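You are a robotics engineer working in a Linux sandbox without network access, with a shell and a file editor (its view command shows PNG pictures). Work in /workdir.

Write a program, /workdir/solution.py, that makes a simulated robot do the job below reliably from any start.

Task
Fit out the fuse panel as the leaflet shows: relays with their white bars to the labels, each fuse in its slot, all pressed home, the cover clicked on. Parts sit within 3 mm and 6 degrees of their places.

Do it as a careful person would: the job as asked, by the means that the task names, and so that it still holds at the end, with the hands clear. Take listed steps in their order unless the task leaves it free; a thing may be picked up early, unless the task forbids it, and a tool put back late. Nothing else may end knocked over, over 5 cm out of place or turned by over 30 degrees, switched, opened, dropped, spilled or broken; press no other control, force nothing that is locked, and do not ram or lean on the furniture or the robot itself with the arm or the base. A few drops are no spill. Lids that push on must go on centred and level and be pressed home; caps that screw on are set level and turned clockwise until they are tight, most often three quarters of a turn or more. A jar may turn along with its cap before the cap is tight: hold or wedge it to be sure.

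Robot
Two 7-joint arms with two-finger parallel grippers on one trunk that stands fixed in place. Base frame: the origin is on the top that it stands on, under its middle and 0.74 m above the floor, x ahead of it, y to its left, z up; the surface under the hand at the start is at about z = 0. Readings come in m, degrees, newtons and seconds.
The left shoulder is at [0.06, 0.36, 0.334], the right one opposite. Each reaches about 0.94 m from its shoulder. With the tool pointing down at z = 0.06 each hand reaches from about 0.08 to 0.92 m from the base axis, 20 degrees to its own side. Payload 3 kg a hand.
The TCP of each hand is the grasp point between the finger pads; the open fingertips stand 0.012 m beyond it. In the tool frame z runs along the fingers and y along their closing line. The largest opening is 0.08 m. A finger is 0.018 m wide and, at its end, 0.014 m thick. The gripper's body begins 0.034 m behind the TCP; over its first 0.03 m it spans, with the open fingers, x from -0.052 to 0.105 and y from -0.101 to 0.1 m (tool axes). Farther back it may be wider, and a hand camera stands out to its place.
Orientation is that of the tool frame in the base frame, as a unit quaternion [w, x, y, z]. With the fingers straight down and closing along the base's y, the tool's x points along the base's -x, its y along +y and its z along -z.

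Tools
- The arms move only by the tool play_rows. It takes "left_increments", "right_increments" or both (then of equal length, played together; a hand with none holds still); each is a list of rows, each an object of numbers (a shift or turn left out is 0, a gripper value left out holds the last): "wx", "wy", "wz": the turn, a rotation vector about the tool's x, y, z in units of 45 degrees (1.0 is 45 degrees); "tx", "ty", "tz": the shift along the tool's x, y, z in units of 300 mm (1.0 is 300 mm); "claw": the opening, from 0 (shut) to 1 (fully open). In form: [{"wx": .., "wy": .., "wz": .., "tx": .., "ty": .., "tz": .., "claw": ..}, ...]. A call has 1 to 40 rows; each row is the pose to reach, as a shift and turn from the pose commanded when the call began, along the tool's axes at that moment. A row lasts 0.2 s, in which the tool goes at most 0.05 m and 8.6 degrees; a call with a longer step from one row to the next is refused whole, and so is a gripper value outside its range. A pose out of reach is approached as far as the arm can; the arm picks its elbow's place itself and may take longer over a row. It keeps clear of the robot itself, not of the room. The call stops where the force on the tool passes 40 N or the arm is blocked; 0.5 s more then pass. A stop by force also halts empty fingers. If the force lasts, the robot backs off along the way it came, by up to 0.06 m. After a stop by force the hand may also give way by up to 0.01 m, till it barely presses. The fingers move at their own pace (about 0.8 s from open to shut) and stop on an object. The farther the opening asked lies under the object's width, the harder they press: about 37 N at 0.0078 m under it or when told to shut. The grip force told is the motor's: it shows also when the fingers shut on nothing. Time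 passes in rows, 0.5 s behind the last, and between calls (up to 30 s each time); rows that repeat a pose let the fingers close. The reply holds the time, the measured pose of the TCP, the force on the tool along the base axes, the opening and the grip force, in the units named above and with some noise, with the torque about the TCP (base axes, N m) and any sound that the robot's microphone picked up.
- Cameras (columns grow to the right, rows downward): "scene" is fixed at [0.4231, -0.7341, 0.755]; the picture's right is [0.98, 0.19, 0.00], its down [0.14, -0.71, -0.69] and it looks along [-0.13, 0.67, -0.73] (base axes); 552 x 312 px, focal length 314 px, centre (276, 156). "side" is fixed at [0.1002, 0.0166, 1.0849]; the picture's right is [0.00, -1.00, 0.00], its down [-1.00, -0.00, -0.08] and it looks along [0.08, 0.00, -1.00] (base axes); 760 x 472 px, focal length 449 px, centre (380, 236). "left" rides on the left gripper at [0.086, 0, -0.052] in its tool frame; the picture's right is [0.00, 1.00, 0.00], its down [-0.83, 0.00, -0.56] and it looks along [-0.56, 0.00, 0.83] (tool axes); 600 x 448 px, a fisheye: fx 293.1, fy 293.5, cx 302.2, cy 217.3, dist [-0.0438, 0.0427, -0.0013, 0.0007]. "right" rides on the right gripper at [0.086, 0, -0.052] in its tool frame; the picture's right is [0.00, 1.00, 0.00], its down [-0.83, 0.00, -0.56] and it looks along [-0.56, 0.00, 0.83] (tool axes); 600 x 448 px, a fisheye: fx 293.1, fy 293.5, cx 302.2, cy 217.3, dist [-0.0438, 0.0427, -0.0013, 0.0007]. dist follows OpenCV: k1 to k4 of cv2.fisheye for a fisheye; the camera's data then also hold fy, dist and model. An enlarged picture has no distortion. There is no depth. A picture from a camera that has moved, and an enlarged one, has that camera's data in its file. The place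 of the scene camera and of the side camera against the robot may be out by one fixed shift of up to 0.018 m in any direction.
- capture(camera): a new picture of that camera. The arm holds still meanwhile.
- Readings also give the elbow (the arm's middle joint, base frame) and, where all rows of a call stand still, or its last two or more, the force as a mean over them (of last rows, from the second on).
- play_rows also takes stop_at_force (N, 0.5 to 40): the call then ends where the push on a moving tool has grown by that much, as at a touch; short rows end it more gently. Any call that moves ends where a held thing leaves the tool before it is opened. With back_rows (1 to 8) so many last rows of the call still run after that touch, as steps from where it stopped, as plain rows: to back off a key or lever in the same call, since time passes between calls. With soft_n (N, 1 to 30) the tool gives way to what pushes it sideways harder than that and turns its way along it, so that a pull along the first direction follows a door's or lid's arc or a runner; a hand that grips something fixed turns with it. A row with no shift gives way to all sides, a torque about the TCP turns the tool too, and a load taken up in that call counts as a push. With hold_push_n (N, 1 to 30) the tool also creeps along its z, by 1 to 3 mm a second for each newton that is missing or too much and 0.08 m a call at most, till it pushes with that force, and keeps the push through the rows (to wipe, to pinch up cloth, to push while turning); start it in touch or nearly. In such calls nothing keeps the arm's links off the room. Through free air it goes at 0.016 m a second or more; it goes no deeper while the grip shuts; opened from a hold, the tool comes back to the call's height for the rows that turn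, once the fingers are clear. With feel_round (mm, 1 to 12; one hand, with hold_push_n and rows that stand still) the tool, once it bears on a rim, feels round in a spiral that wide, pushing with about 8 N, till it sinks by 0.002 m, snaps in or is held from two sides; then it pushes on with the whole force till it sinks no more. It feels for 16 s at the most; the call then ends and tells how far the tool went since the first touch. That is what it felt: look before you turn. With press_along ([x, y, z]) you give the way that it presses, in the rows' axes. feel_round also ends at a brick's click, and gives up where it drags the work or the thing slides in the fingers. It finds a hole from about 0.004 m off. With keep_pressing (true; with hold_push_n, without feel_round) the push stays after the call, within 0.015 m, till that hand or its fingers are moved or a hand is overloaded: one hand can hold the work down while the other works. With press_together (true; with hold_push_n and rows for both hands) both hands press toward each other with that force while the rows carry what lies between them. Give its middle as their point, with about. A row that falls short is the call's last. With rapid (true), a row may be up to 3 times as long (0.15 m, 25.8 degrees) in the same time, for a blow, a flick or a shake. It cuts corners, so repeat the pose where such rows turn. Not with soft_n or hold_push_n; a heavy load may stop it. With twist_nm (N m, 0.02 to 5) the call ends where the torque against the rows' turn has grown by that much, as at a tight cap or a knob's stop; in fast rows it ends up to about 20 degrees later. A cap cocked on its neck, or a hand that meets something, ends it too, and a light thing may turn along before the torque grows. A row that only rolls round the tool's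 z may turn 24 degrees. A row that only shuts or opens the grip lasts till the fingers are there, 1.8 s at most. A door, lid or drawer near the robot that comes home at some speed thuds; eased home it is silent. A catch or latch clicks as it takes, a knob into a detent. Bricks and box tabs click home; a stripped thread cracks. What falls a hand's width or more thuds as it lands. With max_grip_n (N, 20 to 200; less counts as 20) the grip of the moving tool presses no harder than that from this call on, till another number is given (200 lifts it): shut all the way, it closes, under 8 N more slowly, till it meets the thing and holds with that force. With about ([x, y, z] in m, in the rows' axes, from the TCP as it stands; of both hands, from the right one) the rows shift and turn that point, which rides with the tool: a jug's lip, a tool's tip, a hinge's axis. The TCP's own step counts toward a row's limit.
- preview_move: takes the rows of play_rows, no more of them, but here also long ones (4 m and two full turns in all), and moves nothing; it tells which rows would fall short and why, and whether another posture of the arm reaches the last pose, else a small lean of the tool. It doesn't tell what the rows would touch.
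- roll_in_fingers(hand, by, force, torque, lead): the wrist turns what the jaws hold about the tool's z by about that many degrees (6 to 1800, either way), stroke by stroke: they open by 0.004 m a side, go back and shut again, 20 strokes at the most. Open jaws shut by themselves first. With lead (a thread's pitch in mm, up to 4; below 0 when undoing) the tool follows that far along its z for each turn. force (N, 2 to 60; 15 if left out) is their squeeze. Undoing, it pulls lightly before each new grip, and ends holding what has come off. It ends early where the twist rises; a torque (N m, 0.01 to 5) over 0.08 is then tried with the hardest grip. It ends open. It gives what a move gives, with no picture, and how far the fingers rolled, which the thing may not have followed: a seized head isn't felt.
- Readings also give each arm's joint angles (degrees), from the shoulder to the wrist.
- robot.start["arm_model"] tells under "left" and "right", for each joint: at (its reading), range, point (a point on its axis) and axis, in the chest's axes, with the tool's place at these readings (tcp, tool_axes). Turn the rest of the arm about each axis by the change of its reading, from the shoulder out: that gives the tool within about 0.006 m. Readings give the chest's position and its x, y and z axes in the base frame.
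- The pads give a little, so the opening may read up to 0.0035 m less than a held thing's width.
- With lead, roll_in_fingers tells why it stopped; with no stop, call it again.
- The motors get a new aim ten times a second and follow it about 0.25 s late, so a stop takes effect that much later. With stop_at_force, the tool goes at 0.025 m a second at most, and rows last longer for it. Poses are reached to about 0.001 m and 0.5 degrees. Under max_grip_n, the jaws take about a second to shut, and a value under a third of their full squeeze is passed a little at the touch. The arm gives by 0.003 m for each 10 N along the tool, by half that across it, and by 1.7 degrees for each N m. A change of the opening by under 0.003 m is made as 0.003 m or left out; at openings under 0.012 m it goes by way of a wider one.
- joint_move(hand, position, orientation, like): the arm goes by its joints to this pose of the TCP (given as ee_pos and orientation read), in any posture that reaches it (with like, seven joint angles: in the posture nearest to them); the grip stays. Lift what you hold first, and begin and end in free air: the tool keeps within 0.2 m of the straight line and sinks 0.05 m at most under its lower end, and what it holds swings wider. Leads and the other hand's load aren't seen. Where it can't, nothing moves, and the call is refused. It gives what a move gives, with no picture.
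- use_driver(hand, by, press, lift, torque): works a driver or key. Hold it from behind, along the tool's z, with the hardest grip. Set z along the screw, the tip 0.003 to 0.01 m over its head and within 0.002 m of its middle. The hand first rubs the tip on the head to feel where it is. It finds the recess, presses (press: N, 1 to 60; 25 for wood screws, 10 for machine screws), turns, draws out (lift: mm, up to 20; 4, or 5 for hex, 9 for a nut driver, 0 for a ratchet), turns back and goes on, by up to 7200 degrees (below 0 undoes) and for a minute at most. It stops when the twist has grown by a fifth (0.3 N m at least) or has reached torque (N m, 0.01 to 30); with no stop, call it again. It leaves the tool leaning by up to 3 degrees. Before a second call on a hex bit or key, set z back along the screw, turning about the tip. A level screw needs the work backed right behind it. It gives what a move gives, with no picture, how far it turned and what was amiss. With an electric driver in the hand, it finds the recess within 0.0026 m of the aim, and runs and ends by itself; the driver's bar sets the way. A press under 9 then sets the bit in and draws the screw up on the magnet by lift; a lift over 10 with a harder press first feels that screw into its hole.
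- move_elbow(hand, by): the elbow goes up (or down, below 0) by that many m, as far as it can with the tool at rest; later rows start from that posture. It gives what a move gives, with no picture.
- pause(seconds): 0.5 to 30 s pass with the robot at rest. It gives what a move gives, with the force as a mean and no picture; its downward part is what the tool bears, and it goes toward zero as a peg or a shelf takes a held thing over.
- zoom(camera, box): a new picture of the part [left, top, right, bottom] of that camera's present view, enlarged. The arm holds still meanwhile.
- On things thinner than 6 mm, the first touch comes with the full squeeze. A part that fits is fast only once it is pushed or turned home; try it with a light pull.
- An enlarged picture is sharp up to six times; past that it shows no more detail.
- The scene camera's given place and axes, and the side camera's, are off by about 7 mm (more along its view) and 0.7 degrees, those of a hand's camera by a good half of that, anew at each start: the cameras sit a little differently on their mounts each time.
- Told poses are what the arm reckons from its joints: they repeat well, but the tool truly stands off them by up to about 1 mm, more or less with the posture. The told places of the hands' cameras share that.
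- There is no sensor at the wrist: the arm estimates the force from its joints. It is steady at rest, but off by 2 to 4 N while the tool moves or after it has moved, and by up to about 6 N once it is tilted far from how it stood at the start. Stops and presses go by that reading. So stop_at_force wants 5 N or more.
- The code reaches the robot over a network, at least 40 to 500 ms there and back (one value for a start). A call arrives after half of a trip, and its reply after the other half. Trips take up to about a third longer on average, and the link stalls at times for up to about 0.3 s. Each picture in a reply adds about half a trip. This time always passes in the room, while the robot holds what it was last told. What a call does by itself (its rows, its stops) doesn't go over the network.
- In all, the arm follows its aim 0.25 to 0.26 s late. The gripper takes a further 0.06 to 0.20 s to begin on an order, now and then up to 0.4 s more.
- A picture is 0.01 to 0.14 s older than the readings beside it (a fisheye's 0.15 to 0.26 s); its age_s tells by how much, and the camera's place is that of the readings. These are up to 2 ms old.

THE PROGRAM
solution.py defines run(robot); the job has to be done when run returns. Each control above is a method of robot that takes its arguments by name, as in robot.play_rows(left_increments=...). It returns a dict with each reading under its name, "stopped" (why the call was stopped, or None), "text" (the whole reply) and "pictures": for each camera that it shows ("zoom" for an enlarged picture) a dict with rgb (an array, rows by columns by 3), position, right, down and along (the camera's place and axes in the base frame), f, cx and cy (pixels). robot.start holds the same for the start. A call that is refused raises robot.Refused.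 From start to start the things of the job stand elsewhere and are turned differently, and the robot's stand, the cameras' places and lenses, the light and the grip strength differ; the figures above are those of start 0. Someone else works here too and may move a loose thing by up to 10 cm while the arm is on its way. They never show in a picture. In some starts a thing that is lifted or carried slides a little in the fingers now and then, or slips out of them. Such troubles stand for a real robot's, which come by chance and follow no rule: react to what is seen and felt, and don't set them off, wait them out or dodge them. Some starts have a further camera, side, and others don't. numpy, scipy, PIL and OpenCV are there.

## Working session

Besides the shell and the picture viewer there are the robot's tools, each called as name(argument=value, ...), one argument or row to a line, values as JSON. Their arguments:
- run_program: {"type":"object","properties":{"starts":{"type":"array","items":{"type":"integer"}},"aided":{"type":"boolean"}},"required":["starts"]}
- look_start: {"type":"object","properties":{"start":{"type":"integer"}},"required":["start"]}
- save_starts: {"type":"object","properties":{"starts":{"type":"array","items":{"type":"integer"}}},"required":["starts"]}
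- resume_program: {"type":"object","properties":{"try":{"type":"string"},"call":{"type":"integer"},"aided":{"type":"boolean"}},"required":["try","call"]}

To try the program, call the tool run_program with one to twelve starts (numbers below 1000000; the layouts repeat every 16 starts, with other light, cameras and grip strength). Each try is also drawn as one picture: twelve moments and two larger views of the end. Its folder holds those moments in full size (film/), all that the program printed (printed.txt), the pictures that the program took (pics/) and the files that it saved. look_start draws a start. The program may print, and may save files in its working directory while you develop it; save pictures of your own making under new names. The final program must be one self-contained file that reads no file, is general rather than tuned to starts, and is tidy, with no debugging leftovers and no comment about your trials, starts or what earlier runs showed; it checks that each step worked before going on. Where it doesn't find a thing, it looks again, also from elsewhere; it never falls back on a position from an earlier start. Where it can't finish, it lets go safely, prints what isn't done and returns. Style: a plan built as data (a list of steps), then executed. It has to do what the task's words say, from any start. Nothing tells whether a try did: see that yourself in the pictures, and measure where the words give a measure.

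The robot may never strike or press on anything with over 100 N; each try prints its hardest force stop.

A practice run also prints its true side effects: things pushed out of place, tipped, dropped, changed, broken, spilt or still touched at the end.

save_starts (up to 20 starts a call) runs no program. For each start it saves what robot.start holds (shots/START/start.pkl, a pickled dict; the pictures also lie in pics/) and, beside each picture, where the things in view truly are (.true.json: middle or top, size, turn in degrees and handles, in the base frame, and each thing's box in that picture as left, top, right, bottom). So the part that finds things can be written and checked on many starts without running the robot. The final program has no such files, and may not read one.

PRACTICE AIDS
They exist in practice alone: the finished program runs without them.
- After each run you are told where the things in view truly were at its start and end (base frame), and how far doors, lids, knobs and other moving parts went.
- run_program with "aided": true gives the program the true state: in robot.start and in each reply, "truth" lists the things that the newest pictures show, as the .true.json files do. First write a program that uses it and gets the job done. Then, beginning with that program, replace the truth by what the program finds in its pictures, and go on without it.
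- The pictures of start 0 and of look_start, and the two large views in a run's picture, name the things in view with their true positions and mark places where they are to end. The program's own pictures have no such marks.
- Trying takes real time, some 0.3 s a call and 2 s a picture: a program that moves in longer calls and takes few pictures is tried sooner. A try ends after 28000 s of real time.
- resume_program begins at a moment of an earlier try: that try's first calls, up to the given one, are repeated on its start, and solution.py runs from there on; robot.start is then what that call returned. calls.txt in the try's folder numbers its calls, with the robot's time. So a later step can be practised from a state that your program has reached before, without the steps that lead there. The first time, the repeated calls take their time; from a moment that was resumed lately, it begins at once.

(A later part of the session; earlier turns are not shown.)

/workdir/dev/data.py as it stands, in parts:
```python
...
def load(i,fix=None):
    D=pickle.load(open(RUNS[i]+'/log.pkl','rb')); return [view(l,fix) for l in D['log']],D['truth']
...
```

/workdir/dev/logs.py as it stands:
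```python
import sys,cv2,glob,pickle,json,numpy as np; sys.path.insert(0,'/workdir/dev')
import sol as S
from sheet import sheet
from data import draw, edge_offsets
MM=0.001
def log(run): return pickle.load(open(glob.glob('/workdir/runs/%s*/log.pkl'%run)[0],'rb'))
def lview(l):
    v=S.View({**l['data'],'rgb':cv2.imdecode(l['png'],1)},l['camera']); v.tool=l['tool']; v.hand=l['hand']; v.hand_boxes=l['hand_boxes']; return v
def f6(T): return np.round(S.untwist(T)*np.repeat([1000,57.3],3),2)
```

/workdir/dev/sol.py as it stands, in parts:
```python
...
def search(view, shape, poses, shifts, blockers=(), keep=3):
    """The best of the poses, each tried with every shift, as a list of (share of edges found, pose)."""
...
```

```bash
cd /workdir/dev && cat t_drags.py | head -40; export OMP_NUM_THREADS=1; timeout 300 python3 t_drags.py 2>&1 | tail -40; cat fake.py | head -60
```

```text
import sys,glob,re,pickle,numpy as np
from scipy.spatial.transform import Rotation as R
for d in sorted(glob.glob('/workdir/runs/0*_start*')):
    b=int(d.split('/')[-1][:3])
    if b<30: continue
    try: c,s=pickle.load(open(d+'/calls.pkl','rb'))
    except Exception: continue
    L=open(d+'/log.txt').read().split('\n')
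    for k,l in enumerate(L):
        m=re.search(r'DRA (\w+) (\w+), (\w+), [\d.]+, \[(.*?)\]',l)
        if not m: continue
        rest=L[k+1:k+12]; hand=m[3]
        f=[x for x in rest if ' felt ' in x]; dr=[x for x in rest if ' drag ' in x]; idn=[x for x in rest if ' identify ' in x]
        if len(dr)<2 or not idn or not f: print(d.split('/')[-1],'nodrag'); continue
        n=int(re.search(r' c(\d+) ',dr[0])[1]); t=c[n-1][2]
        q=eval(re.search(hand+r'_orientation: (.*)',t)[1]); M=R.from_quat(np.roll(q,-1)).as_matrix()
        pull=np.array([float(x) for x in m[4].split()]); 
        op=re.search(hand+r'_opening: (.*)',t)[1]
        z=[eval(re.search(hand+r'_ee_pos: (.*)',c[j-1][2])[1])[2] for j in (n-1,n,n+1)]
        sh=max(map(float,re.findall(r'\(([\d.]+), [fr]\)',idn[0])))
        print(d.split('/')[-1],m[2],hand,'tilt',round(np.degrees(np.arcsin(M[2,0]))),'pull(tool)',(M.T@pull).round(2),'op',op,'F',re.search(r'\[(.*?)\]',f[0])[1].split()[2],re.search(r'\[(.*?)\]',dr[0])[1].split()[2],re.search(r'\[(.*?)\]',dr[1])[1].split()[2],'z',z,'OK' if sh>0.6 else 'FAIL')
041_start308 fuse right tilt 0 pull(tool) [ 0.05 -0.01  0.  ] op 0.0 F 0.30 4.20 7.80 z [0.0213, 0.021, 0.0211] OK
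041_start309 fuse left tilt 0 pull(tool) [-24.15   6.47  -0.06] op 0.0 F -0.20 4.30 5.90 z [0.0203, 0.0203, 0.0205] OK
041_start309 fuse right tilt -10 pull(tool) [ 0.01  0.14 -0.  ] op 0.0 F 0.30 6.50 6.00 z [0.0225, 0.0224, 0.0226] FAIL
041_start310 fuse right tilt 0 pull(tool) [0.02 0.05 0.  ] op 0.0 F 0.60 5.90 7.40 z [0.0212, 0.0212, 0.0213] OK
041_start310 fuse left tilt -10 pull(tool) [ 0.04  0.02 -0.01] op 0.0 F 0.60 4.00 4.10 z [0.0229, 0.0228, 0.0228] OK
042_start311 relay right tilt 0 pull(tool) [ 0.02 -0.04  0.  ] op 0.0 F 2.80 7.70 5.00 z [0.0401, 0.04, 0.0399] OK
042_start311 fuse right tilt 0 pull(tool) [-21.63 -12.53   0.08] op 0.0 F 2.40 6.00 6.30 z [0.0209, 0.0208, 0.0209] OK
042_start313 fuse right tilt 0 pull(tool) [21.71 12.4  -0.  ] op 0.0 F -0.50 5.50 4.30 z [0.0212, 0.0211, 0.0208] OK
042_start313 relay left tilt 0 pull(tool) [ 0.04 -0.02 -0.  ] op 0.0 F 0.90 4.70 6.80 z [0.0407, 0.0407, 0.0407] OK
042_start316 nodrag
042_start316 nodrag
042_start316 nodrag
042_start317 relay left tilt 0 pull(tool) [ 0.03  0.04 -0.  ] op 0.0 F 0.20 4.90 6.50 z [0.0407, 0.0406, 0.0407] OK
042_start317 fuse right tilt 0 pull(tool) [ 0.07 -0.06 -0.  ] op 0.0 F 1.30 5.10 7.90 z [0.0212, 0.0212, 0.021] OK
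042_start321 relay left tilt 0 pull(tool) [ 2.491e+01 -2.180e+00  1.000e-02] op 0.0 F 1.50 5.60 4.10 z [0.0402, 0.0402, 0.0404] OK
042_start321 fuse left tilt 0 pull(tool) [-17.8   17.55   0.05] op 0.0 F 0.40 4.00 7.10 z [0.0212, 0.0211, 0.0211] OK
042_start321 fuse left tilt 0 pull(tool) [-17.63  17.73   0.05] op 0.0 F -0.30 5.20 7.80 z [0.0213, 0.0212, 0.021] OK
042_start321 fuse right tilt -25 pull(tool) [ 0.09 -0.1  -0.04] op 0.0 F 4.10 3.90 7.90 z [0.0235, 0.0235, 0.0235] OK
042_start324 relay left tilt -25 pull(tool) [-0.05  0.13  0.02] op 0.0 F 2.30 6.10 4.40 z [0.0428, 0.0426, 0.0426] OK
042_start324 fuse left tilt 0 pull(tool) [ 0.03 -0.04 -0.  ] op 0.0 F 0.90 4.80 6.10 z [0.0211, 0.021, 0.021] OK
042_start330 relay left tilt -30 pull(tool) [ 0.04 -0.   -0.03] op 0.0 F 2.00 12.70 6.20 z [0.0431, 0.0431, 0.0431] OK
042_start332 nodrag
042_start332 nodrag
042_start332 nodrag
042_start332 nodrag
042_start332 nodrag
042_start332 fuse right tilt 50 pull(tool) [-0.03  0.02 -0.04] op 0.0 F -2.60 12.20 -3.60 z [0.0234, 0.0234, 0.0208] FAIL
042_start332 fuse right tilt 48 pull(tool) [-0.04 -0.07 -0.04] op 0.0 F -2.20 3.40 5.90 z [0.0238, 0.0235, 0.0234] OK
042_start346 relay left tilt -30 pull(tool) [ 0.04 -0.01 -0.02] op 0.0 F 0.40 4.90 7.00 z [0.0432, 0.0431, 0.043] OK
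042_start348 nodrag
042_start348 nodrag
042_start348 nodrag
042_start348 nodrag
042_start348 fuse right tilt 53 pull(tool) [ 0.   -0.09  0.  ] op 0.0799 F 2.30 10.20 8.80 z [0.0232, 0.0227, 0.0223] OK
042_start348 fuse left tilt -23 pull(tool) [-0.04 -0.13  0.01] op 0.0799 F 1.40 4.30 5.60 z [0.0236, 0.0233, 0.0229] OK
042_start348 fuse right tilt 50 pull(tool) [-0.03 -0.03 -0.03] op 0.0 F 0.40 9.90 0.10 z [0.0236, 0.0236, 0.0207] FAIL
042_start348 fuse right tilt 50 pull(tool) [-0.03 -0.   -0.04] op 0.0 F 3.00 14.50 2.70 z [0.0235, 0.0235, 0.0213] FAIL
042_start348 fuse right tilt 48 pull(tool) [-0.04  0.01 -0.04] op 0.0 F 2.40 8.10 10.50 z [0.0237, 0.0236, 0.0235] OK
042_start362 relay left tilt -30 pull(tool) [ 0.04 -0.01 -0.02] op 0.0 F 0.70 5.10 9.10 z [0.0434, 0.0433, 0.0432] OK
042_start362 fuse left tilt 0 pull(tool) [-0.06 -0.13 -0.  ] op 0.0 F 1.30 5.30 -0.40 z [0.0556, 0.0556, 0.053] OK
"""Kinematic stand-in: runs the job's planning on a layout's true poses."""
import sys,pickle,time,traceback; sys.path.insert(0,'/workdir/dev')
import numpy as np, sol as S
from world import world
from layouts import layout
from scipy.spatial.transform import Rotation
MM=0.001
class Refused(Exception): pass
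class Fake:
    Refused=Refused
    def __init__(s,i):
        s.start=pickle.load(open(f'/workdir/shots/{i}/start.pkl','rb')); chest=np.array(s.start['chest position'])
        s.arm={h:S.Arm(s.start['arm_model'][h],chest) for h in S.HANDS}
        s.q={h:np.radians(s.start[h+'_joint angles']) for h in S.HANDS}; s.open={h:0.08 for h in S.HANDS}
        s.T={h:s.arm[h].chain(s.q[h][None])[2][0] for h in S.HANDS}; s.n=0; s.nj=0; s.short=0
    def reply(s,text=''):
        r={'stopped':None,'text':text}; s.n+=1
        for h in S.HANDS:
            r[h+'_ee_pos']=s.T[h][:3,3].tolist(); r[h+'_orientation']=np.roll(Rotation.from_matrix(s.T[h][:3,:3]).as_quat(),1).tolist()
            r[h+'_joint angles']=np.degrees(s.q[h]).tolist(); r[h+'_opening']=s.open[h]; r[h+'_ft_force']=[0,0,0]
        return r
    def joint_move(s,hand,position,orientation,like):
        T=S.shift(*position); T[:3,:3]=Rotation.from_quat(np.roll(orientation,-1)).as_matrix(); s.T[hand]=T; s.q[hand]=np.radians(like); s.nj+=1; return s.reply()
    def preview_move(s,**k): return s.reply('every row is in reach')
    def pause(s,**k): return s.reply()
    def play_rows(s,**k):
        for h in S.HANDS:
            rows=k.get(h+'_increments')
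            if not rows: continue
            T0=s.T[h]; prev=np.zeros(6)
            for j,r in enumerate(rows):
                v=np.array([r[a] for a in('tx','ty','tz','wx','wy','wz')])*([0.3]*3+[np.pi/4]*3)
                assert S.norm(v[:3]-prev[:3])<0.05 and S.norm(v[3:]-prev[3:])<np.radians(8.6); prev=v
                if j%4==0 or j==len(rows)-1: q,ok=s.arm[h].solve(T0@S.twist(v),s.q[h][None],80); s.q[h]=q[0]
            if not ok[0]: s.short+=1; s.out.append('SHORT:%s:%s:%s'%(h,'>'.join(f.name for f in traceback.extract_stack()[-6:-4]),np.degrees(s.q[h]).round().astype(int).tolist()))
            s.T[h]=T0@S.twist(v)
            if 'claw' in r: s.open[h]=r['claw']*0.08 or s.width()
        return s.reply('snap')
def play(i,verbose=False):
    parts,fixed,full,P,H=world(i); L=layout(i); R=Fake(i); out=R.out=[]; J=[None]
    def DEBUG(tag,view,info,thing=None,*a):
        if tag=='step': J[0]=thing
        if tag in('restage','direct'): out.append(f"{'R' if tag=='restage' else ''}{info[0][4:7]}{info[0].split()[2][0]}{info[1][0].upper()}{info[2]:.1f}"+(f'@{info[3]:.0f}' if 'cov' in info[0] else f'({S.norm(info[3])*100:.0f}cm,vs{info[4] or 99:.1f}{"o" if info[5] else ""})' if 'DRA' in info[0] else ''))
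        if tag=='took' and J[0].hold.part.pinched: out.append('PINCH%s'%np.round(J[0].rig.pose(S.OTHER[J[0].hold.hand])[:3,0],1))
        if tag=='trouble':
            out.append('!!'+info); pickle.dump((R.q,R.T),open(f'/tmp/fake{i}.pkl','wb'))
            if verbose or sum(o.startswith('!!') for o in out)>4: raise SystemExit
    S.DEBUG=DEBUG
    R.width=lambda: 0.0175 if len(J[0].scene.seated)==11 or J[0].hold and J[0].hold.part is None else 0.0085 if J[0].hold and J[0].hold.part.pinched else 0.0283
    def survey(self):
        sc=self.scene; sc.panel=P; sc.holder=H; c=L['cover']; sc.cover=S.shift(*c['centre'][:2],0.043)@S.turn('z',c['yaw'])
        n=len(S.PANEL_BOXES)+len(S.HOLDER.boxes)+2; sc.surroundings=S.placed(S.shift(*P[:2,3]),S.ROOM_ROUND_PANEL)+fixed[n:n+2]; sc.loose=parts
        for kind,colour in sc.missing(): sc.loose.append(S.Part(kind,kind.resting(H[:3,3]+[0.15,0.16,0],0,kind.rests[0]),colour))
        for h in S.HANDS: self.rig.park(h)
    S.PLAN[1]=S.PLAN[1]._replace(action=survey)
    S.Rig.look=lambda *a:None
    S.Scene.look_again=lambda *a:True
    S.Scene.part_in_hand=lambda s,h,k,held:held
    S.Scene.part_on_offer=lambda s,h,k,pose:(pose,np.eye(4))
    S.Scene.slot_seen=lambda s,h,slot,c:s.panel@slot
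```

```bash
cd /workdir && cat src/35* | sed -n 1,153p; cat dev/t_leaf.py | head -30
```

```text
# ---------------------------------------------------------------- the things of the job

PANEL_TOP = 33 * MM
FUSE_SLOTS = [shift(-22 * MM, (80.5 - 23 * k) * MM) for k in range(8)]
RELAY_SLOTS = [shift(31 * MM, (60 - 60 * k) * MM) for k in range(3)]


def flat(x, y, T=np.eye(4)):
    return box(x, y, (0, 0), T)


LABELS = ([(flat((-19.1, -15.9), (-14.1, 14.1), slot @ shift(z=0.5 * MM)), 1) for slot in RELAY_SLOTS]
          + [(flat((-54, -38), (-92, 92), shift(z=0.6 * MM)), 1)])
PANEL = Shape([], (
    [(flat((x - 4.85, x + 4.55), (-1.2, 1.2), slot), -1) for slot in FUSE_SLOTS for x in (-8.1, 8.1)]
    + [(flat((x - 4, x + 3.7), (y - 1.2, y + 1.2), slot), -1) for slot in RELAY_SLOTS
       for x, y in ((-8.4, 0), (0, 8.4), (0, -8.4))]
    + [(flat((6.7, 9.05), (-3.85, 3.85), slot), -1) for slot in RELAY_SLOTS] + LABELS), 4 * MM)


def rod(a, b, radius, z):
    """A box round a level rod from a to b (mm)."""
    way = np.subtract(b, a)
    return box((0, norm(way)), (-radius, radius), z, shift(*np.multiply(a, MM)) @ turn("z", heading(way)))


CABLE = [(58, -55), (100, -57), (120, -72), (139, -100), (148, -150)]
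PANEL_BOXES = ([box((-56, 56), (-98, 98), (-8, 0)), box((-60, 60), (-102, 102), (-33, -8)),
                box((-11, 11), (-126, 126), (-33, -28)), box((-7, 7), (-122, 122), (-33, -23)),
                box((132, 170), (-183, -148), (-33, -5)), box((170, 186), (-176, -156), (-33, -25))]
               + [rod(a, b, 10, (-33, -11)) for a, b in zip(CABLE, CABLE[1:])])
HOLDER_TOP = 18 * MM
HOLDER = Shape([(box((-93, 93), (-88, 88), (-18, 0)), 0.8 * MM)],
               [(flat((x - 12.5, x + 12.5), (y - 1.5, y + 1.5)), -1) for x in (-66, -4) for y in (-63, -21, 21, 63)]
               + [(flat((49.5, 74.5), (y - 10, y + 10)), -1) for y in (-60, 0, 60)], 4 * MM)
COVER_TOP, COVER_TRAVEL = 43 * MM, 8 * MM
COVER_SEAT = shift(z=COVER_TOP - COVER_TRAVEL)
HANDLE = box((-32, 32), (-9, 9), (0, 15.5))
COVER = Shape([(box((-101.8, 101.8), (-59.8, 59.8), (-2.95, -2.75)), 0), (HANDLE, 1.5 * MM)], step=3 * MM)
COVER_BOXES = [box((-102, 102), (-60, 60), (-43, 0)), HANDLE]
TRAY_BOXES = [box((-66, 66), (-66, 66), (0, 38))]
LEAFLET_WIDTH, LEAFLET_LEAN = 415, 27
UNSEEN_ROOM = [box((0, 900), (-900, 900), (0, 130)), box((570, 900), (-900, 900), (0, 280)),
               box((690, 1200), (-1500, 1500), (0, 1200))]
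ROOM_ROUND_PANEL = [box((415, 900), (-1500, 1500), (0, 1200)), box((220, 900), (-1500, -560), (0, 290)),
                    box((220, 900), (580, 1500), (0, 290)), box((-900, -348), (-1500, 1500), (-10, 6))]


class Kind:
    """A fuse or a relay. Its frame is that of its slot, moved to the middle of its body.

    It fits its slot in any of its `turns`, is easily mistaken for its `rolls`, and may lie in any of its `rests`.
    """

    def __init__(self, name, body, radius, legs, marks, gap, turns, rolls, rests):
        self.name, self.half = name, np.array(body) * MM / 2
        self.seat = shift(z=self.half[2] + gap * MM)
        self.turns = [turn("z", degrees) for degrees in turns]
        self.rolls = [turn("z", degrees) for degrees in rolls]
        self.rests = [turn("x", about_x) @ turn("z", about_z) for about_x, about_z in rests]
        self.body, self.radius, self.marks = box(*np.outer(body, [-0.5, 0.5])), radius * MM, marks
        self.legs = [box(*leg) for leg in legs]
        self.shape = Shape([(self.body, self.radius)] + [(leg, 0) for leg in self.legs], marks, 1.5 * MM)
        self.leg_room = box(*np.c_[np.min(legs, 0)[:, 0], np.max(legs, 0)[:, 1]])
        self.corners = np.vstack([corners(b) for b in self.shape.boxes])
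        self.tips = np.array([0, 0, self.corners[:, 2].min()])
        self.travel = -apply(self.seat, self.tips)[2]

    def resting(self, place, level, R):
        """The pose, turned by R, in which it touches the level at that place."""
        return shift(*place[:2], level - apply(R, self.corners)[:, 2].min()) @ R

    def uprightness(self, T):
        """By how many degrees it is from lying on a side that it can be passed on from."""
        up = np.abs(T[2, :3])
        return np.degrees(np.arccos(min(1, up[1] if self is FUSE else up[:2].max())))


FUSE = Kind("fuse", (29, 9, 21), 0.85, [((x - 3.95, x + 3.95), (-0.4, 0.4), (-23, -10.5)) for x in (-8.15, 8.15)],
            marks=[], gap=0.3, turns=(0, 180), rolls=(0,), rests=[(-90, 0), (-90, 90), (180, 0)])
RELAY = Kind("relay", (27.8, 27.8, 25.2), 0.6,
             [((x - 3.15, x + 3.15), (y - 0.4, y + 0.4), (-24, -12.6)) for x, y in ((-8.4, 0), (0, 8.4), (0, -8.4))]
             + [((7.6, 8.4), (-3.15, 3.15), (-24, -12.6))],
             marks=[(flat((-12.3, -8.3), (-11.9, 11.9), shift(z=12.7 * MM)), 1)], gap=1.1, turns=(0,),
             rolls=(0, 90, 180, 270), rests=[(-90, 0), (-90, 90), (-90, 180), (-90, 270), (180, 0), (0, 0)])

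RELAY_COLOURS = ("grey", "grey", "brown")
FUSE_COLOURS = ("blue", "green", "yellow", "red", "orange", "yellow", "blue", "green")
# Each row is filled from its far end, so that no part is carried over its fitted neighbours.
FITTINGS = ([(RELAY, colour, slot) for colour, slot in zip(RELAY_COLOURS, RELAY_SLOTS)][::-1]
            + [(FUSE, colour, slot) for colour, slot in zip(FUSE_COLOURS, FUSE_SLOTS)][::-1])
WANTED = Counter((kind, colour) for kind, colour, _ in FITTINGS)
FULL_PANEL = Shape([(placed(slot @ kind.seat, [kind.body])[0], kind.radius) for kind, _, slot in FITTINGS],
                   LABELS + [(placed(slot @ kind.seat, [mark])[0], sign)
                             for kind, _, slot in FITTINGS for mark, sign in kind.marks], 3 * MM)


def find_panel(view, shape, T, doubt, blockers):
    """The share of edges found and the panel's pose as this picture has it, within `doubt` (m) of T."""
    poses = [T @ turn("z", yaw) for yaw in np.linspace(-1, 1, 5) * doubt / (6 * MM)]
    return match_aloft(view, shape, poses, doubt, blockers)


def tint_of(view, panel):
    """The camera's colour cast, by the panel's grey top."""
    pixels = view.pixels(apply(panel, grid(0.09, 0.005) * [0.5, 1, 1]))
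    rgb = np.median(sample(cv2.blur(view.rgb.astype(np.float32), (5, 5)), pixels[view.shows(pixels)]), 0)
    return rgb / rgb.mean()


HUES = {"red": (-20, 8), "orange": (14, 31), "yellow": (35, 72), "green": (95, 160), "blue": (200, 250)}


def colour_name(kind, rgb, tint, is_side):
    """The name of a face's colour, or None. Glare pales a face; a side mirrors the table and so looks warmer."""
    red, green, blue = rgb / tint
    if kind is RELAY:
        warmth, (cold, warm) = np.log((red + 6) / (blue + 6)), (0.5, 0.72) if is_side else (0.08, 0.17)
        return None if rgb.max() > 235 else "brown" if warmth > warm else "grey" if warmth < cold else None
    hue, saturation, _ = colorsys.rgb_to_hsv(red, green, blue)
    hue = (hue * 360 + 60) % 360 - 60
    return next((name for name, (low, high) in HUES.items() if low < hue < high and saturation > 0.45), None)


def colour_of(view, kind, T, blockers):
    """A part's colour by its upper face, or by a side where glare hides it; None if no face tells."""
    blurred, to_eye = cv2.blur(view.rgb, (5, 5)), view.eye - T[:3, 3]
    for axis, sign in sorted(itertools.product(range(3), (1, -1)), key=lambda face: -face[1] * T[2, face[0]]):
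        points = apply(T, np.roll(np.insert(grid(0.8, 0.4)[:, :2], 0, sign, 1), axis, 1) * kind.half)
        points = points[~hidden([*blockers, *placed(T, kind.legs)], view.eye, points)]
        if len(points) >= 8 and sign * T[:3, axis] @ to_eye > 0.25 * norm(to_eye):
            rgb = np.median(sample(blurred, view.pixels(points)), 0)
            name = colour_name(kind, rgb, view.tint, sign * T[2, axis] < 0.6)
            if name is not None:
                return name
    return None


class Part:
    """A fuse or a relay, and where it was last seen. A `pinched` fuse goes to its slot held by its flat faces."""

    def __init__(self, kind, pose, colour):
        self.kind, self.pose, self.colour = kind, pose, colour
        self.setbacks, self.drags = Counter(), 0
        self.clear_of_panel = self.pinched = self.home = False

    def __str__(self):
        return f"the {self.colour} {self.kind.name}"

    def boxes(self):
        return placed(self.pose, [self.kind.body, self.kind.leg_room])


from logs import *
from layouts import layout
OV={}
for r in sorted(glob.glob('/workdir/runs/013_start*')):
    L=pickle.load(open(r+'/log.pkl','rb')); ks=[k for k,l in enumerate(L) if l['tag']=='overview']
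    groups=[]
    for k in ks:
        if groups and groups[-1][-1]==k-1 and len(groups[-1])<5 and not(L[k]['hand']=='left' and L[k-1]['hand']=='right'): groups[-1].append(k)
        else: groups.append([k])
    OV[int(r[-2:])]=[[L[k] for k in g] for g in groups[:4]]
pickle.dump(OV,open('overviews.pkl','wb'))
ims=[];lab=[]
for n,G in OV.items():
    lt=layout(n%16)['leaf']
    for j,g in enumerate(G[:3]):
        V=[lview(l) for l in g]; B=S.leaflet_boxes(V)
        own=[(round(m[1,3]-h[1]+.012-lt['centre'][1],3),round(m[1,3]+h[1]-.012-lt['centre'][1],3)) for m,h in B if abs(m[1,3]-lt['centre'][1])<0.3]
        print(n,j,len(V),np.array(own).tolist(),len(B))
        if (n,j) in((39,1),(39,0),(40,2),(33,0)):
            m=S.mosaic(V,0); ims.append(np.clip(np.dstack([128+m[...,0]*110,128+m[...,1]*250,((m[...,1]<-0.12)&(m[...,0]>0.3))*255]),0,255).astype(np.uint8)[::-1,::-1][:170]); lab.append((n,j))
cv2.imwrite('/workdir/v/a.png',cv2.resize(np.vstack(ims),None,fx=1.6,fy=1.6)[...,::-1]); print(lab)
```

```bash
cd /workdir/dev && export OMP_NUM_THREADS=1; grep -n -E "restage|felt|drag|trouble|STOP|stopped" ../runs/042_start332/log.txt | cut -c1-190 | head -50; cat t_calls.py; grep -n -i "force" ../runs/042_start332/calls.txt | head
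```

```text
28: 180.3 c71 restage (the DRA yellow fuse, right, 6.255, [0.07 -0.12 0.00], None, 0)
45: 228.6 c83 trouble fit the brown relay: no way for the right arm
46: 228.6 c83 restage (the DRA yellow fuse, right, 8.203, [0.03 -0.04 0.00], None, 0.08)
66: 289.7 c100 trouble fit the brown relay: no way for the right arm
67: 289.7 c100 restage (the DRA yellow fuse, right, 9.003, [0.07 -0.12 0.00], None, 0)
84: 334.1 c109 trouble fit the brown relay: no way for the right arm
85: 334.1 c109 restage (the DRA yellow fuse, right, 11.25, [0.03 -0.04 0.00], None, 0.08)
103: 392.3 c125 trouble fit the brown relay: no way for the right arm
104: 392.3 c125 restage (the DRA yellow fuse, right, 11.54, [-0.05 -0.08 0.00], None, 0.08)
116: 437.6 c143 felt ([1.70 0.20 -1.60], -5.46e-05, 0.004615)
117: 439.2 c144 drag ([1.70 -0.80 7.80], -0.0007546)
118: 444.5 c145 drag ([4.20 2.70 5.30], [-0.04 -0.08 -0.00])
120: 446.5 c147 restage (the green fuse, left, 4.102, 2.293)
131: 482.1 c154 trouble fit the brown relay: no way for the left arm
132: 482.1 c154 restage (the green fuse, left, 5.647, 3.011)
136: 534.2 c170 restage (the brown relay, right, 0.1991, 0.02696)
272:1059.6 c507 restage (the DRA yellow fuse, right, 4.524, [0.01 -0.05 0.00], None, 0)
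278:1108.1 c520 felt ([4.00 -0.40 -2.60], 2.178e-05, 0.004597)
279:1109.6 c521 drag ([4.40 -1.70 12.20], 2.178e-05)
280:1113.0 c522 drag ([3.60 -0.10 -3.60], [0.01 -0.05 -0.00])
282:1115.0 c524 trouble fit the yellow fuse: the yellow fuse isn't seen where it was left
284:1119.3 c527 restage (the DRA yellow fuse, right, 4.945, [-0.05 -0.08 0.00], 8.908, 0)
286:1162.0 c534   play_rows stopped in row 5 (right hand): the force on the tool passed its limit at 40 N (the readings are from after the stop); the commanded pose is now the measured one
287:1162.0 c534 felt ([3.90 0.00 -2.20], 0.0001077, 0.00464)
288:1163.6 c535 drag ([4.00 1.20 3.40], -0.0001923)
289:1168.9 c536 drag ([3.70 2.40 5.90], [-0.04 -0.08 -0.00])
291:1170.9 c538 restage (the yellow fuse, right, 2.113, 0.3655)
import sys,pickle,re,glob
c,s=pickle.load(open(glob.glob('/workdir/runs/%s/calls.pkl'%sys.argv[1])[0],'rb'))
hand=sys.argv[2]
for k in range(int(sys.argv[3]),int(sys.argv[4])+1):
    n,a,t=c[k-1]; g=lambda key:(re.search(hand+'_'+key+r': (.*)',t) or [0,''])[1]
    print(k,n[:6],{x:y for x,y in a.items() if x.startswith('stop')} or '',g('ee_pos'),g('orientation'),g('ft_force'),g('opening'),[l[:130] for l in t.split('\n') if l.startswith(('stopped','heard'))] or '')
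```

```bash
cd /workdir && cat src/40*
```

```text
# ---------------------------------------------------------------- moving and looking

PARKED = np.radians([30, -63, -56, 117, -50, 103, -49])
ROOM_WANTED = np.array([0.025, 0.02, 0.04])
CRAMPED = 0.035


class Rig:
    """The robot with what it was last told and read, and ways for its arms round the obstacles."""

    def __init__(self, robot, obstacles):
        self.robot, self.obstacles = robot, obstacles
        self.read = dict(robot.start)
        chest = np.array(self.read["chest position"])
        self.arm = {h: Arm(robot.start["arm_model"][h], chest) for h in HANDS}
        self.lens = {h: robot.start["pictures"][h] for h in HANDS}
        self.aim = {h: self.pose(h) for h in HANDS}
        self.camera_fix = {h: np.eye(4) for h in HANDS}
        self.tint = {h: np.ones(3) for h in HANDS}
        self.load = {h: np.zeros((0, 4)) for h in HANDS}
        self.unreached = {h: [] for h in HANDS}
        self.snaps = 0
        self.random = np.random.default_rng(1)

    def call(self, name, **arguments):
        try:
            reply = getattr(self.robot, name)(**arguments)
        except self.robot.Refused as refusal:
            raise Refusal(f"{name} was refused: {refusal}") from None
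        self.read.update(reply)
        self.snaps += any(sound in reply["text"] for sound in ("snap", "click"))
        return reply

    def pose(self, hand):
        T = shift(*self.read[hand + "_ee_pos"])
        T[:3, :3] = Rotation.from_quat(np.roll(self.read[hand + "_orientation"], -1)).as_matrix()
        return T

    def joints(self, hand):
        return np.radians(self.read[hand + "_joint angles"])

    def opening(self, hand):
        return self.read[hand + "_opening"]

    def force(self, hand):
        return np.array(self.read[hand + "_ft_force"])

    # ---- straight moves

    def rows(self, hand, goal, step, opening=None, hold=0):
        way = untwist(inv(self.aim[hand]) @ goal)
        count = int(max(1, np.ceil(norm(way[:3]) / step), np.ceil(np.degrees(norm(way[3:])) / 7)))
        count = min(count, 40 - hold)
        units = way / ([0.3] * 3 + [np.pi / 4] * 3)
        claw = {} if opening is None else {"claw": float(opening / FULL_OPENING)}
        return [{**dict(zip(("tx", "ty", "tz", "wx", "wy", "wz"), (units * min(1, k / count)).tolist())), **claw}
                for k in range(1, count + hold + 1)]

    def slide(self, hand, goal, step=0.03, opening=None, hold=0, **options):
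        """Move the tool along a straight line."""
        start = self.aim[hand]
        reply = self.call("play_rows", **{hand + "_increments": self.rows(hand, goal, step, opening, hold)},
                          **options)
        self.aim[hand] = goal.copy()
        if reply["stopped"] and "on the row's line" in reply["text"]:
            way = untwist(inv(start) @ goal)
            done = untwist(inv(start) @ self.pose(hand))[:3] @ way[:3] / max(way[:3] @ way[:3], 1e-12)
            self.aim[hand] = start @ twist(way * np.clip(done, 0, 1))
        elif reply["stopped"] or "short" in reply["text"]:
            self.aim[hand] = self.pose(hand)
        return reply

    def preview(self, hand, goal):
        return self.call("preview_move", **{hand + "_increments": self.rows(hand, goal, 1)[-1:]})["text"]

    def grip(self, hand, opening):
        self.slide(hand, self.aim[hand], opening=opening)
        return self.opening(hand)

    # ---- postures

    def balls(self, hand, q):
        """Balls round the arm, the hand and its load, for each posture."""
        links, T = self.arm[hand].balls(q)
        reach = self.opening(hand) / 2 + 0.012
        tips = [(0, side * reach, z, 0.017) for side in (-1, 1) for z in (0.002, -0.022)]
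        own = np.vstack([PALM_BALLS, tips, self.load[hand]])
        radii = np.broadcast_to(own[:, 3:], (len(q), len(own), 1))
        return np.concatenate([links, np.concatenate([apply(T, own[:, :3]), radii], 2)], 1)

    def room_from_body(self, hand, balls):
        """How far the arm keeps from the robot's body and from itself, less what the robot wants to spare."""
        arm = balls[:, ELBOW:balls.shape[1] - len(self.load[hand])]
        shoulder = self.balls(OTHER[hand], PARKED[None])[:, :UPPER_ARM]
        palm = balls[:, PALM:PALM + len(PALM_BALLS)]
        return np.min([box_gap(ARM_FEET + ROBOT_POST, arm), ball_gap(arm, shoulder),
                       foot_gap(palm[..., :3], palm[..., 3]),
                       ball_gap(balls[:, :UPPER_ARM + 1], arm[:, WRIST - ELBOW:]) - 0.025], 0)

    def rooms(self, hand, q):
        """For each posture, the room from the table and the things, from the body and from the other arm."""
        balls = self.balls(hand, q)
        moving = balls[:, ELBOW:]
        things = np.minimum(box_gap(self.obstacles(), moving), (moving[..., 2] - moving[..., 3]).min(1))
        other = self.balls(OTHER[hand], self.joints(OTHER[hand])[None])[:, SHOULDER:]
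        return np.c_[things, self.room_from_body(hand, balls), ball_gap(moving, other)]

    def postures(self, hand, poses):
        """Postures for the first pose from which the tool can go on through the others.

        Gives (cost, postures along the poses), the cheapest first.
        """
        arm, now = self.arm[hand], self.joints(hand)
        q, good = arm.solve(poses[-1], np.vstack([now, arm.seeds]))
        path = [q[good]]
        for pose in poses[-2::-1]:
            if not len(path[0]):
                return []
            q, good = arm.solve(pose, path[0], 25)
            good &= np.abs(q - path[0]).max(1) < 1.2
            path = [p[good] for p in [q] + path]
        if not len(path[0]):
            return []
        cost, things, body = 0.15 * np.abs(path[0] - now).max(1), np.inf, np.inf
        for q in path:
            balls = self.balls(hand, q)
            things = np.minimum(things, box_gap(self.obstacles(), balls[:, ELBOW:PALM]))
            body = np.minimum(body, self.room_from_body(hand, balls))
            low = np.maximum(0, 0.5 - balls[:, ELBOW, 2]) * 4 + np.maximum(0, 0.2 - balls[:, WRIST, 2]) * 10
            cost = cost + (arm.strain(q) + low) / len(path)
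        cost += np.maximum(0, 1 - things / 0.04) ** 2 + 2 * np.maximum(0, 1 - body / CRAMPED) ** 2
        return [(cost[k], np.array([q[k] for q in path])) for k in np.argsort(cost)
                if things[k] > 0.003 and body[k] > -0.002]

    def effort(self, hand, poses):
        """The cost of the best posture for these poses; infinite where the hand can't get to the first."""
        options = self.postures(hand, poses)
        if not options or self.rooms(hand, options[0][1][:1])[0, 0] < 0.005:
            return np.inf
        return options[0][0] + 3 * sum(any(alike(pose, T, 0.015, 10) for pose in poses) for T in self.unreached[hand])

    # ---- moves by the joints

    def route(self, hand, goal):
        """Postures that lead to the goal posture: a tree grows from either end until they meet."""
        arm, ends = self.arm[hand], np.array([self.joints(hand), goal])
        rooms, places = self.rooms(hand, ends), arm.chain(ends)[2][:, :3, 3]

        def free(a, b):
            share = np.linspace(0, 1, int(np.abs(b - a).max() / 0.07) + 4)
            q = a + np.outer(share, b - a)
            tcp = arm.chain(q)[2][:, :3, 3]
            if (norm(tcp - tcp[0] - np.outer(share, tcp[-1] - tcp[0])).max() > 0.15
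                    or tcp[:, 2].min() < min(tcp[0, 2], tcp[-1, 2]) - 0.035):
                return False
            near_the_ends = (rooms + 0.1 * norm(tcp[:, None] - places)[..., None]).min(1)
            return (self.rooms(hand, q) >= np.minimum(ROOM_WANTED, near_the_ends) - 0.003).all()

        def shortened(path):
            if len(path) < 2:
                return []
            k = next(k for k in range(len(path) - 1, 0, -1) if k == 1 or free(path[0], path[k]))
            return [path[k]] + shortened(path[k:])

        if free(*ends):
            return [goal]
        trees = [[ends[0]]], [[ends[1]]]
        for k in range(900):
            target = self.random.normal(ends[0] + self.random.uniform() * (ends[1] - ends[0]), 0.15 + k / 900)
            branch = min(trees[k % 2], key=lambda path: norm(path[-1] - target))
            way = np.clip(target, arm.low + 0.12, arm.high - 0.12) - branch[-1]
            q = branch[-1] + way * min(1, self.random.uniform(0.2, 1.6) / norm(way))
            if free(branch[-1], q):
                trees[k % 2].append(branch + [q])
                other = min(trees[1 - k % 2], key=lambda path: norm(path[-1] - q))
                if free(q, other[-1]):
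                    path = branch + [q] + other[::-1]
                    return shortened(path[::-1] if k % 2 else path)
        return None

    def joint_move(self, hand, q, T=None, halvings=3):
        """Go to a posture, in halves if the whole move is refused; gives the reason of a stop."""
        T = self.arm[hand].chain(q[None])[2][0] if T is None else T
        quaternion = np.roll(Rotation.from_matrix(T[:3, :3]).as_quat(), 1)
        try:
            stopped = self.call("joint_move", hand=hand, position=T[:3, 3].tolist(),
                                orientation=quaternion.tolist(), like=np.degrees(q).tolist())["stopped"]
        except Refusal:
            if not halvings or halvings == 3 and "no clear posture" in self.preview(hand, T):
                raise
            return (self.joint_move(hand, (self.joints(hand) + q) / 2, None, halvings - 1)
                    or self.joint_move(hand, q, T, halvings - 1))
        self.aim[hand] = self.pose(hand) if stopped else T.copy()
        return stopped

    def go(self, hand, goal, T=None):
        """Go round the obstacles to a posture; tells whether it got there. From a knock it draws back."""
        way = self.route(hand, goal)
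        for k, q in enumerate(way or []):
            before = self.joints(hand)
            try:
                stopped = self.joint_move(hand, q, T if k == len(way) - 1 else None)
            except Refusal:
                return False
            if stopped and "left the tool" in stopped:
                raise Trouble(f"the {hand} hand lost its load")
            if stopped:
                self.unreached[hand].append(self.arm[hand].chain(goal[None])[2][0])
                self.joint_move(hand, before)
                return False
        return way is not None

    def park(self, hand):
        """Take the arm out to its side; tells whether it is there."""
        place = self.arm[hand].chain(PARKED[None])[2][0, :3, 3]
        return norm(self.pose(hand)[:3, 3] - place) < 0.03 or any(self.go(hand, PARKED) for _ in range(3))

    def travel(self, hand, poses, make_room=True):
        """Go to the first of the poses, in a posture from which the tool can slide on to the last."""
        paths = []
        for _, path in self.postures(hand, poses):
            if all(np.abs(path[0] - other[0]).max() > 0.35 for other in paths):
                paths.append(path)
        for attempt, path in enumerate(paths[:1] + paths[:4]):
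            rooms = self.rooms(hand, np.vstack([np.linspace(self.joints(hand), path[0], 8)[2:], path]))
            if make_room and (attempt or rooms[:, 2].min() < 0.07):
                self.park(OTHER[hand])
            cramped = len(poses) > 1 and (rooms[6:, 1].min() < CRAMPED or self.arm[hand].strain(path).max() > 0.3)
            if self.go(hand, path[0], poses[0]):
                outlook = self.preview(hand, poses[-1]) if cramped else ""
                if "short" not in outlook:
                    return
                if "no clear posture" in outlook and (attempt or "other arm" not in outlook):
                    break
        self.unreached[hand].append(poses[-1])
        raise Trouble(f"no way for the {hand} arm")

    # ---- the hands' cameras

    def hand_boxes(self):
        return [b for h in HANDS for b in placed(self.pose(h), hand_boxes(self.opening(h)))]

    def camera(self, hand):
        return View(self.lens[hand], self.pose(hand) @ CAMERA_MOUNT @ self.camera_fix[hand])

    def look(self, hand, target=None, radius=None):
        """A picture from the hand's camera: all of it, or enlarged round a ball."""
        if target is None:
            data = self.call("capture", camera=hand)["pictures"][hand]
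        else:
            whole = self.camera(hand)
            reach = whole.data["f"] * radius / norm(target - whole.eye)
            size = np.array(whole.rgb.shape[1::-1])
            middle = np.clip(whole.pixels(target), 10, size - 10)
            edges = np.r_[np.maximum(middle - reach, 0), np.minimum(middle + reach, size)]
            data = self.call("zoom", camera=hand, box=np.round(edges).astype(int).tolist())["pictures"]["zoom"]
        told = shift(*data["position"])
        told[:3, :3] = Rotation.from_matrix(np.array([data["right"], data["down"], data["along"]]).T).as_matrix()
        view = View(data, told @ self.camera_fix[hand])
        view.hand, view.told, view.tool, view.hand_boxes = hand, told, self.pose(hand), self.hand_boxes()
        view.tint = self.tint[hand]
        return view


def looking_at(target, yaw, tilt, distance):
    """The tool's pose that has the target in the middle of the picture."""
    camera = tool_down((0, 0, 0), yaw, tilt) @ CAMERA_MOUNT
    return tool_down(target - camera[:3, 2] * distance - camera[:3, 3], yaw, tilt)
```

```bash
cd /workdir/dev && export OMP_NUM_THREADS=1; python3 t_calls.py 042_start332 right 528 538; python3 - <<'E'
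import pickle,re
c,s=pickle.load(open('/workdir/runs/042_start332/calls.pkl','rb'))
for k in (519,520,521,532,533,534,535):
    n,a,t=c[k-1]; print(k,n,re.search('right_joint angles: (.*)',t)[1], re.search('right_elbow: (.*)',t)[1], re.search(r'^t: (.*)',t,re.M)[1])
print(c[533][2][:900]); print(c[533][1])
print([j['range'] for j in s['arm_model']['right']['joints']] if isinstance(s,dict) and 'arm_model' in s else type(s))
E
ls ../runs/042_start332 | head -20
```

```text
528 joint_  [0.1631, -0.5448, 0.0883] [-0.33, 0.527, 0.749, 0.231] [3.4, 1.8, -2.5] 0.0 
529 previe      
530 play_r  [0.1629, -0.5449, 0.088] [-0.33, 0.526, 0.749, 0.23] [3.0, 1.7, -3.0] 0.0 
531 zoom      
532 play_r  [0.1461, -0.4979, 0.0477] [-0.331, 0.525, 0.749, 0.231] [2.0, -0.7, -2.7] 0.0 
533 play_r {'stop_at_force': 7} [0.1382, -0.4774, 0.0276] [-0.331, 0.525, 0.749, 0.231] [3.6, 0.3, -3.9] 0.0 
534 play_r {'stop_at_force': 7} [0.1389, -0.4778, 0.0238] [-0.33, 0.526, 0.749, 0.231] [3.9, 0.0, -2.2] 0.0 ['stopped in row 5 (right hand): the force on the tool passed its limit at 40 N (the readings are from after the stop); the commande']
535 play_r  [0.1389, -0.4783, 0.0235] [-0.33, 0.526, 0.749, 0.232] [4.0, 1.2, 3.4] 0.0 
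536 play_r {'stop_at_force': 21} [0.0936, -0.5554, 0.0234] [-0.33, 0.524, 0.749, 0.233] [3.7, 2.4, 5.9] 0.0 
537 play_r  [0.1179, -0.6215, 0.0851] [-0.33, 0.525, 0.75, 0.231] [4.0, 0.6, -2.9] 0.0 
538 zoom      
519 play_rows [-17.7, 26.1, -45.8, 164.5, 50.0, 60.7, -18.9] [0.2242, -0.4741, 0.5921] 1106.5
520 play_rows [-18.4, 27.2, -44.8, 164.1, 51.0, 60.7, -19.7] [0.2282, -0.4769, 0.5882] 1108.1
521 play_rows [-18.6, 27.3, -44.7, 164.0, 50.9, 60.9, -19.8] [0.228, -0.478, 0.588] 1109.6
532 play_rows [0.9, 21.8, -53.7, 162.8, 30.5, 58.5, -17.6] [0.224, -0.4239, 0.6089] 1158.8
533 play_rows [-2.1, 25.4, -46.9, 164.6, 37.3, 54.8, -21.7] [0.244, -0.4271, 0.5951] 1160.6
534 play_rows [-2.9, 26.3, -45.6, 164.1, 38.4, 54.5, -22.4] [0.2492, -0.4289, 0.5922] 1162.0
535 play_rows [-3.0, 26.5, -45.6, 164.0, 38.4, 54.7, -22.5] [0.249, -0.429, 0.591] 1163.6
t: 1162.0
left_ee_pos: [0.2731, 0.7605, 0.456]
left_orientation: [0.005, 0.255, 0.967, 0.008]
left_ft_force: [-0.7, -0.4, -2.6]
left_moment: [0.1, -0.2, -0.03]
left_opening: 0.0373
left_grip_force: 0.1
left_joint angles: [27.8, -60.3, -56.3, 117.5, -47.9, 100.5, -50.8]
left_elbow: [-0.1311, 0.5381, 0.5311]
right_ee_pos: [0.1389, -0.4778, 0.0238]
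right_orientation: [-0.33, 0.526, 0.749, 0.231]
right_ft_force: [3.9, 0.0, -2.2]
right_moment: [0.19, 0.31, 0.32]
right_opening: 0.0
right_grip_force: 0.2
right_joint angles: [-2.9, 26.3, -45.6, 164.1, 38.4, 54.5, -22.4]
right_elbow: [0.2492, -0.4289, 0.5922]
right joints allow a turn about the tool's z of: [160.0, -200.0]
chest position: [0.0001, 0.0001, 0.3339]
chest axes: [[1.0, 0.0, 0.0], [0.0, 1.0, 0.0], [0.0, 0.0, 1.0]]
stops so far: 1, the hardest at 40 N
stopped in row 5 (right hand): the force on the tool passed its limit at 40 N (the re
{'stop_at_force': 7}
<class 'list'>
calls.pkl
calls.txt
d000_overview.jpg
d001_overview.jpg
d002_overview.jpg
d003_overview.jpg
d004_find_panel.jpg
d005_holder.jpg
d006_cover.jpg
d007_identify.jpg
d008_identify.jpg
d009_identify.jpg
d010_identify.jpg
d011_identify.jpg
d012_identify.jpg
d013_identify.jpg
d014_identify.jpg
d015_identify.jpg
d016_identify.jpg
d017_identify.jpg
```

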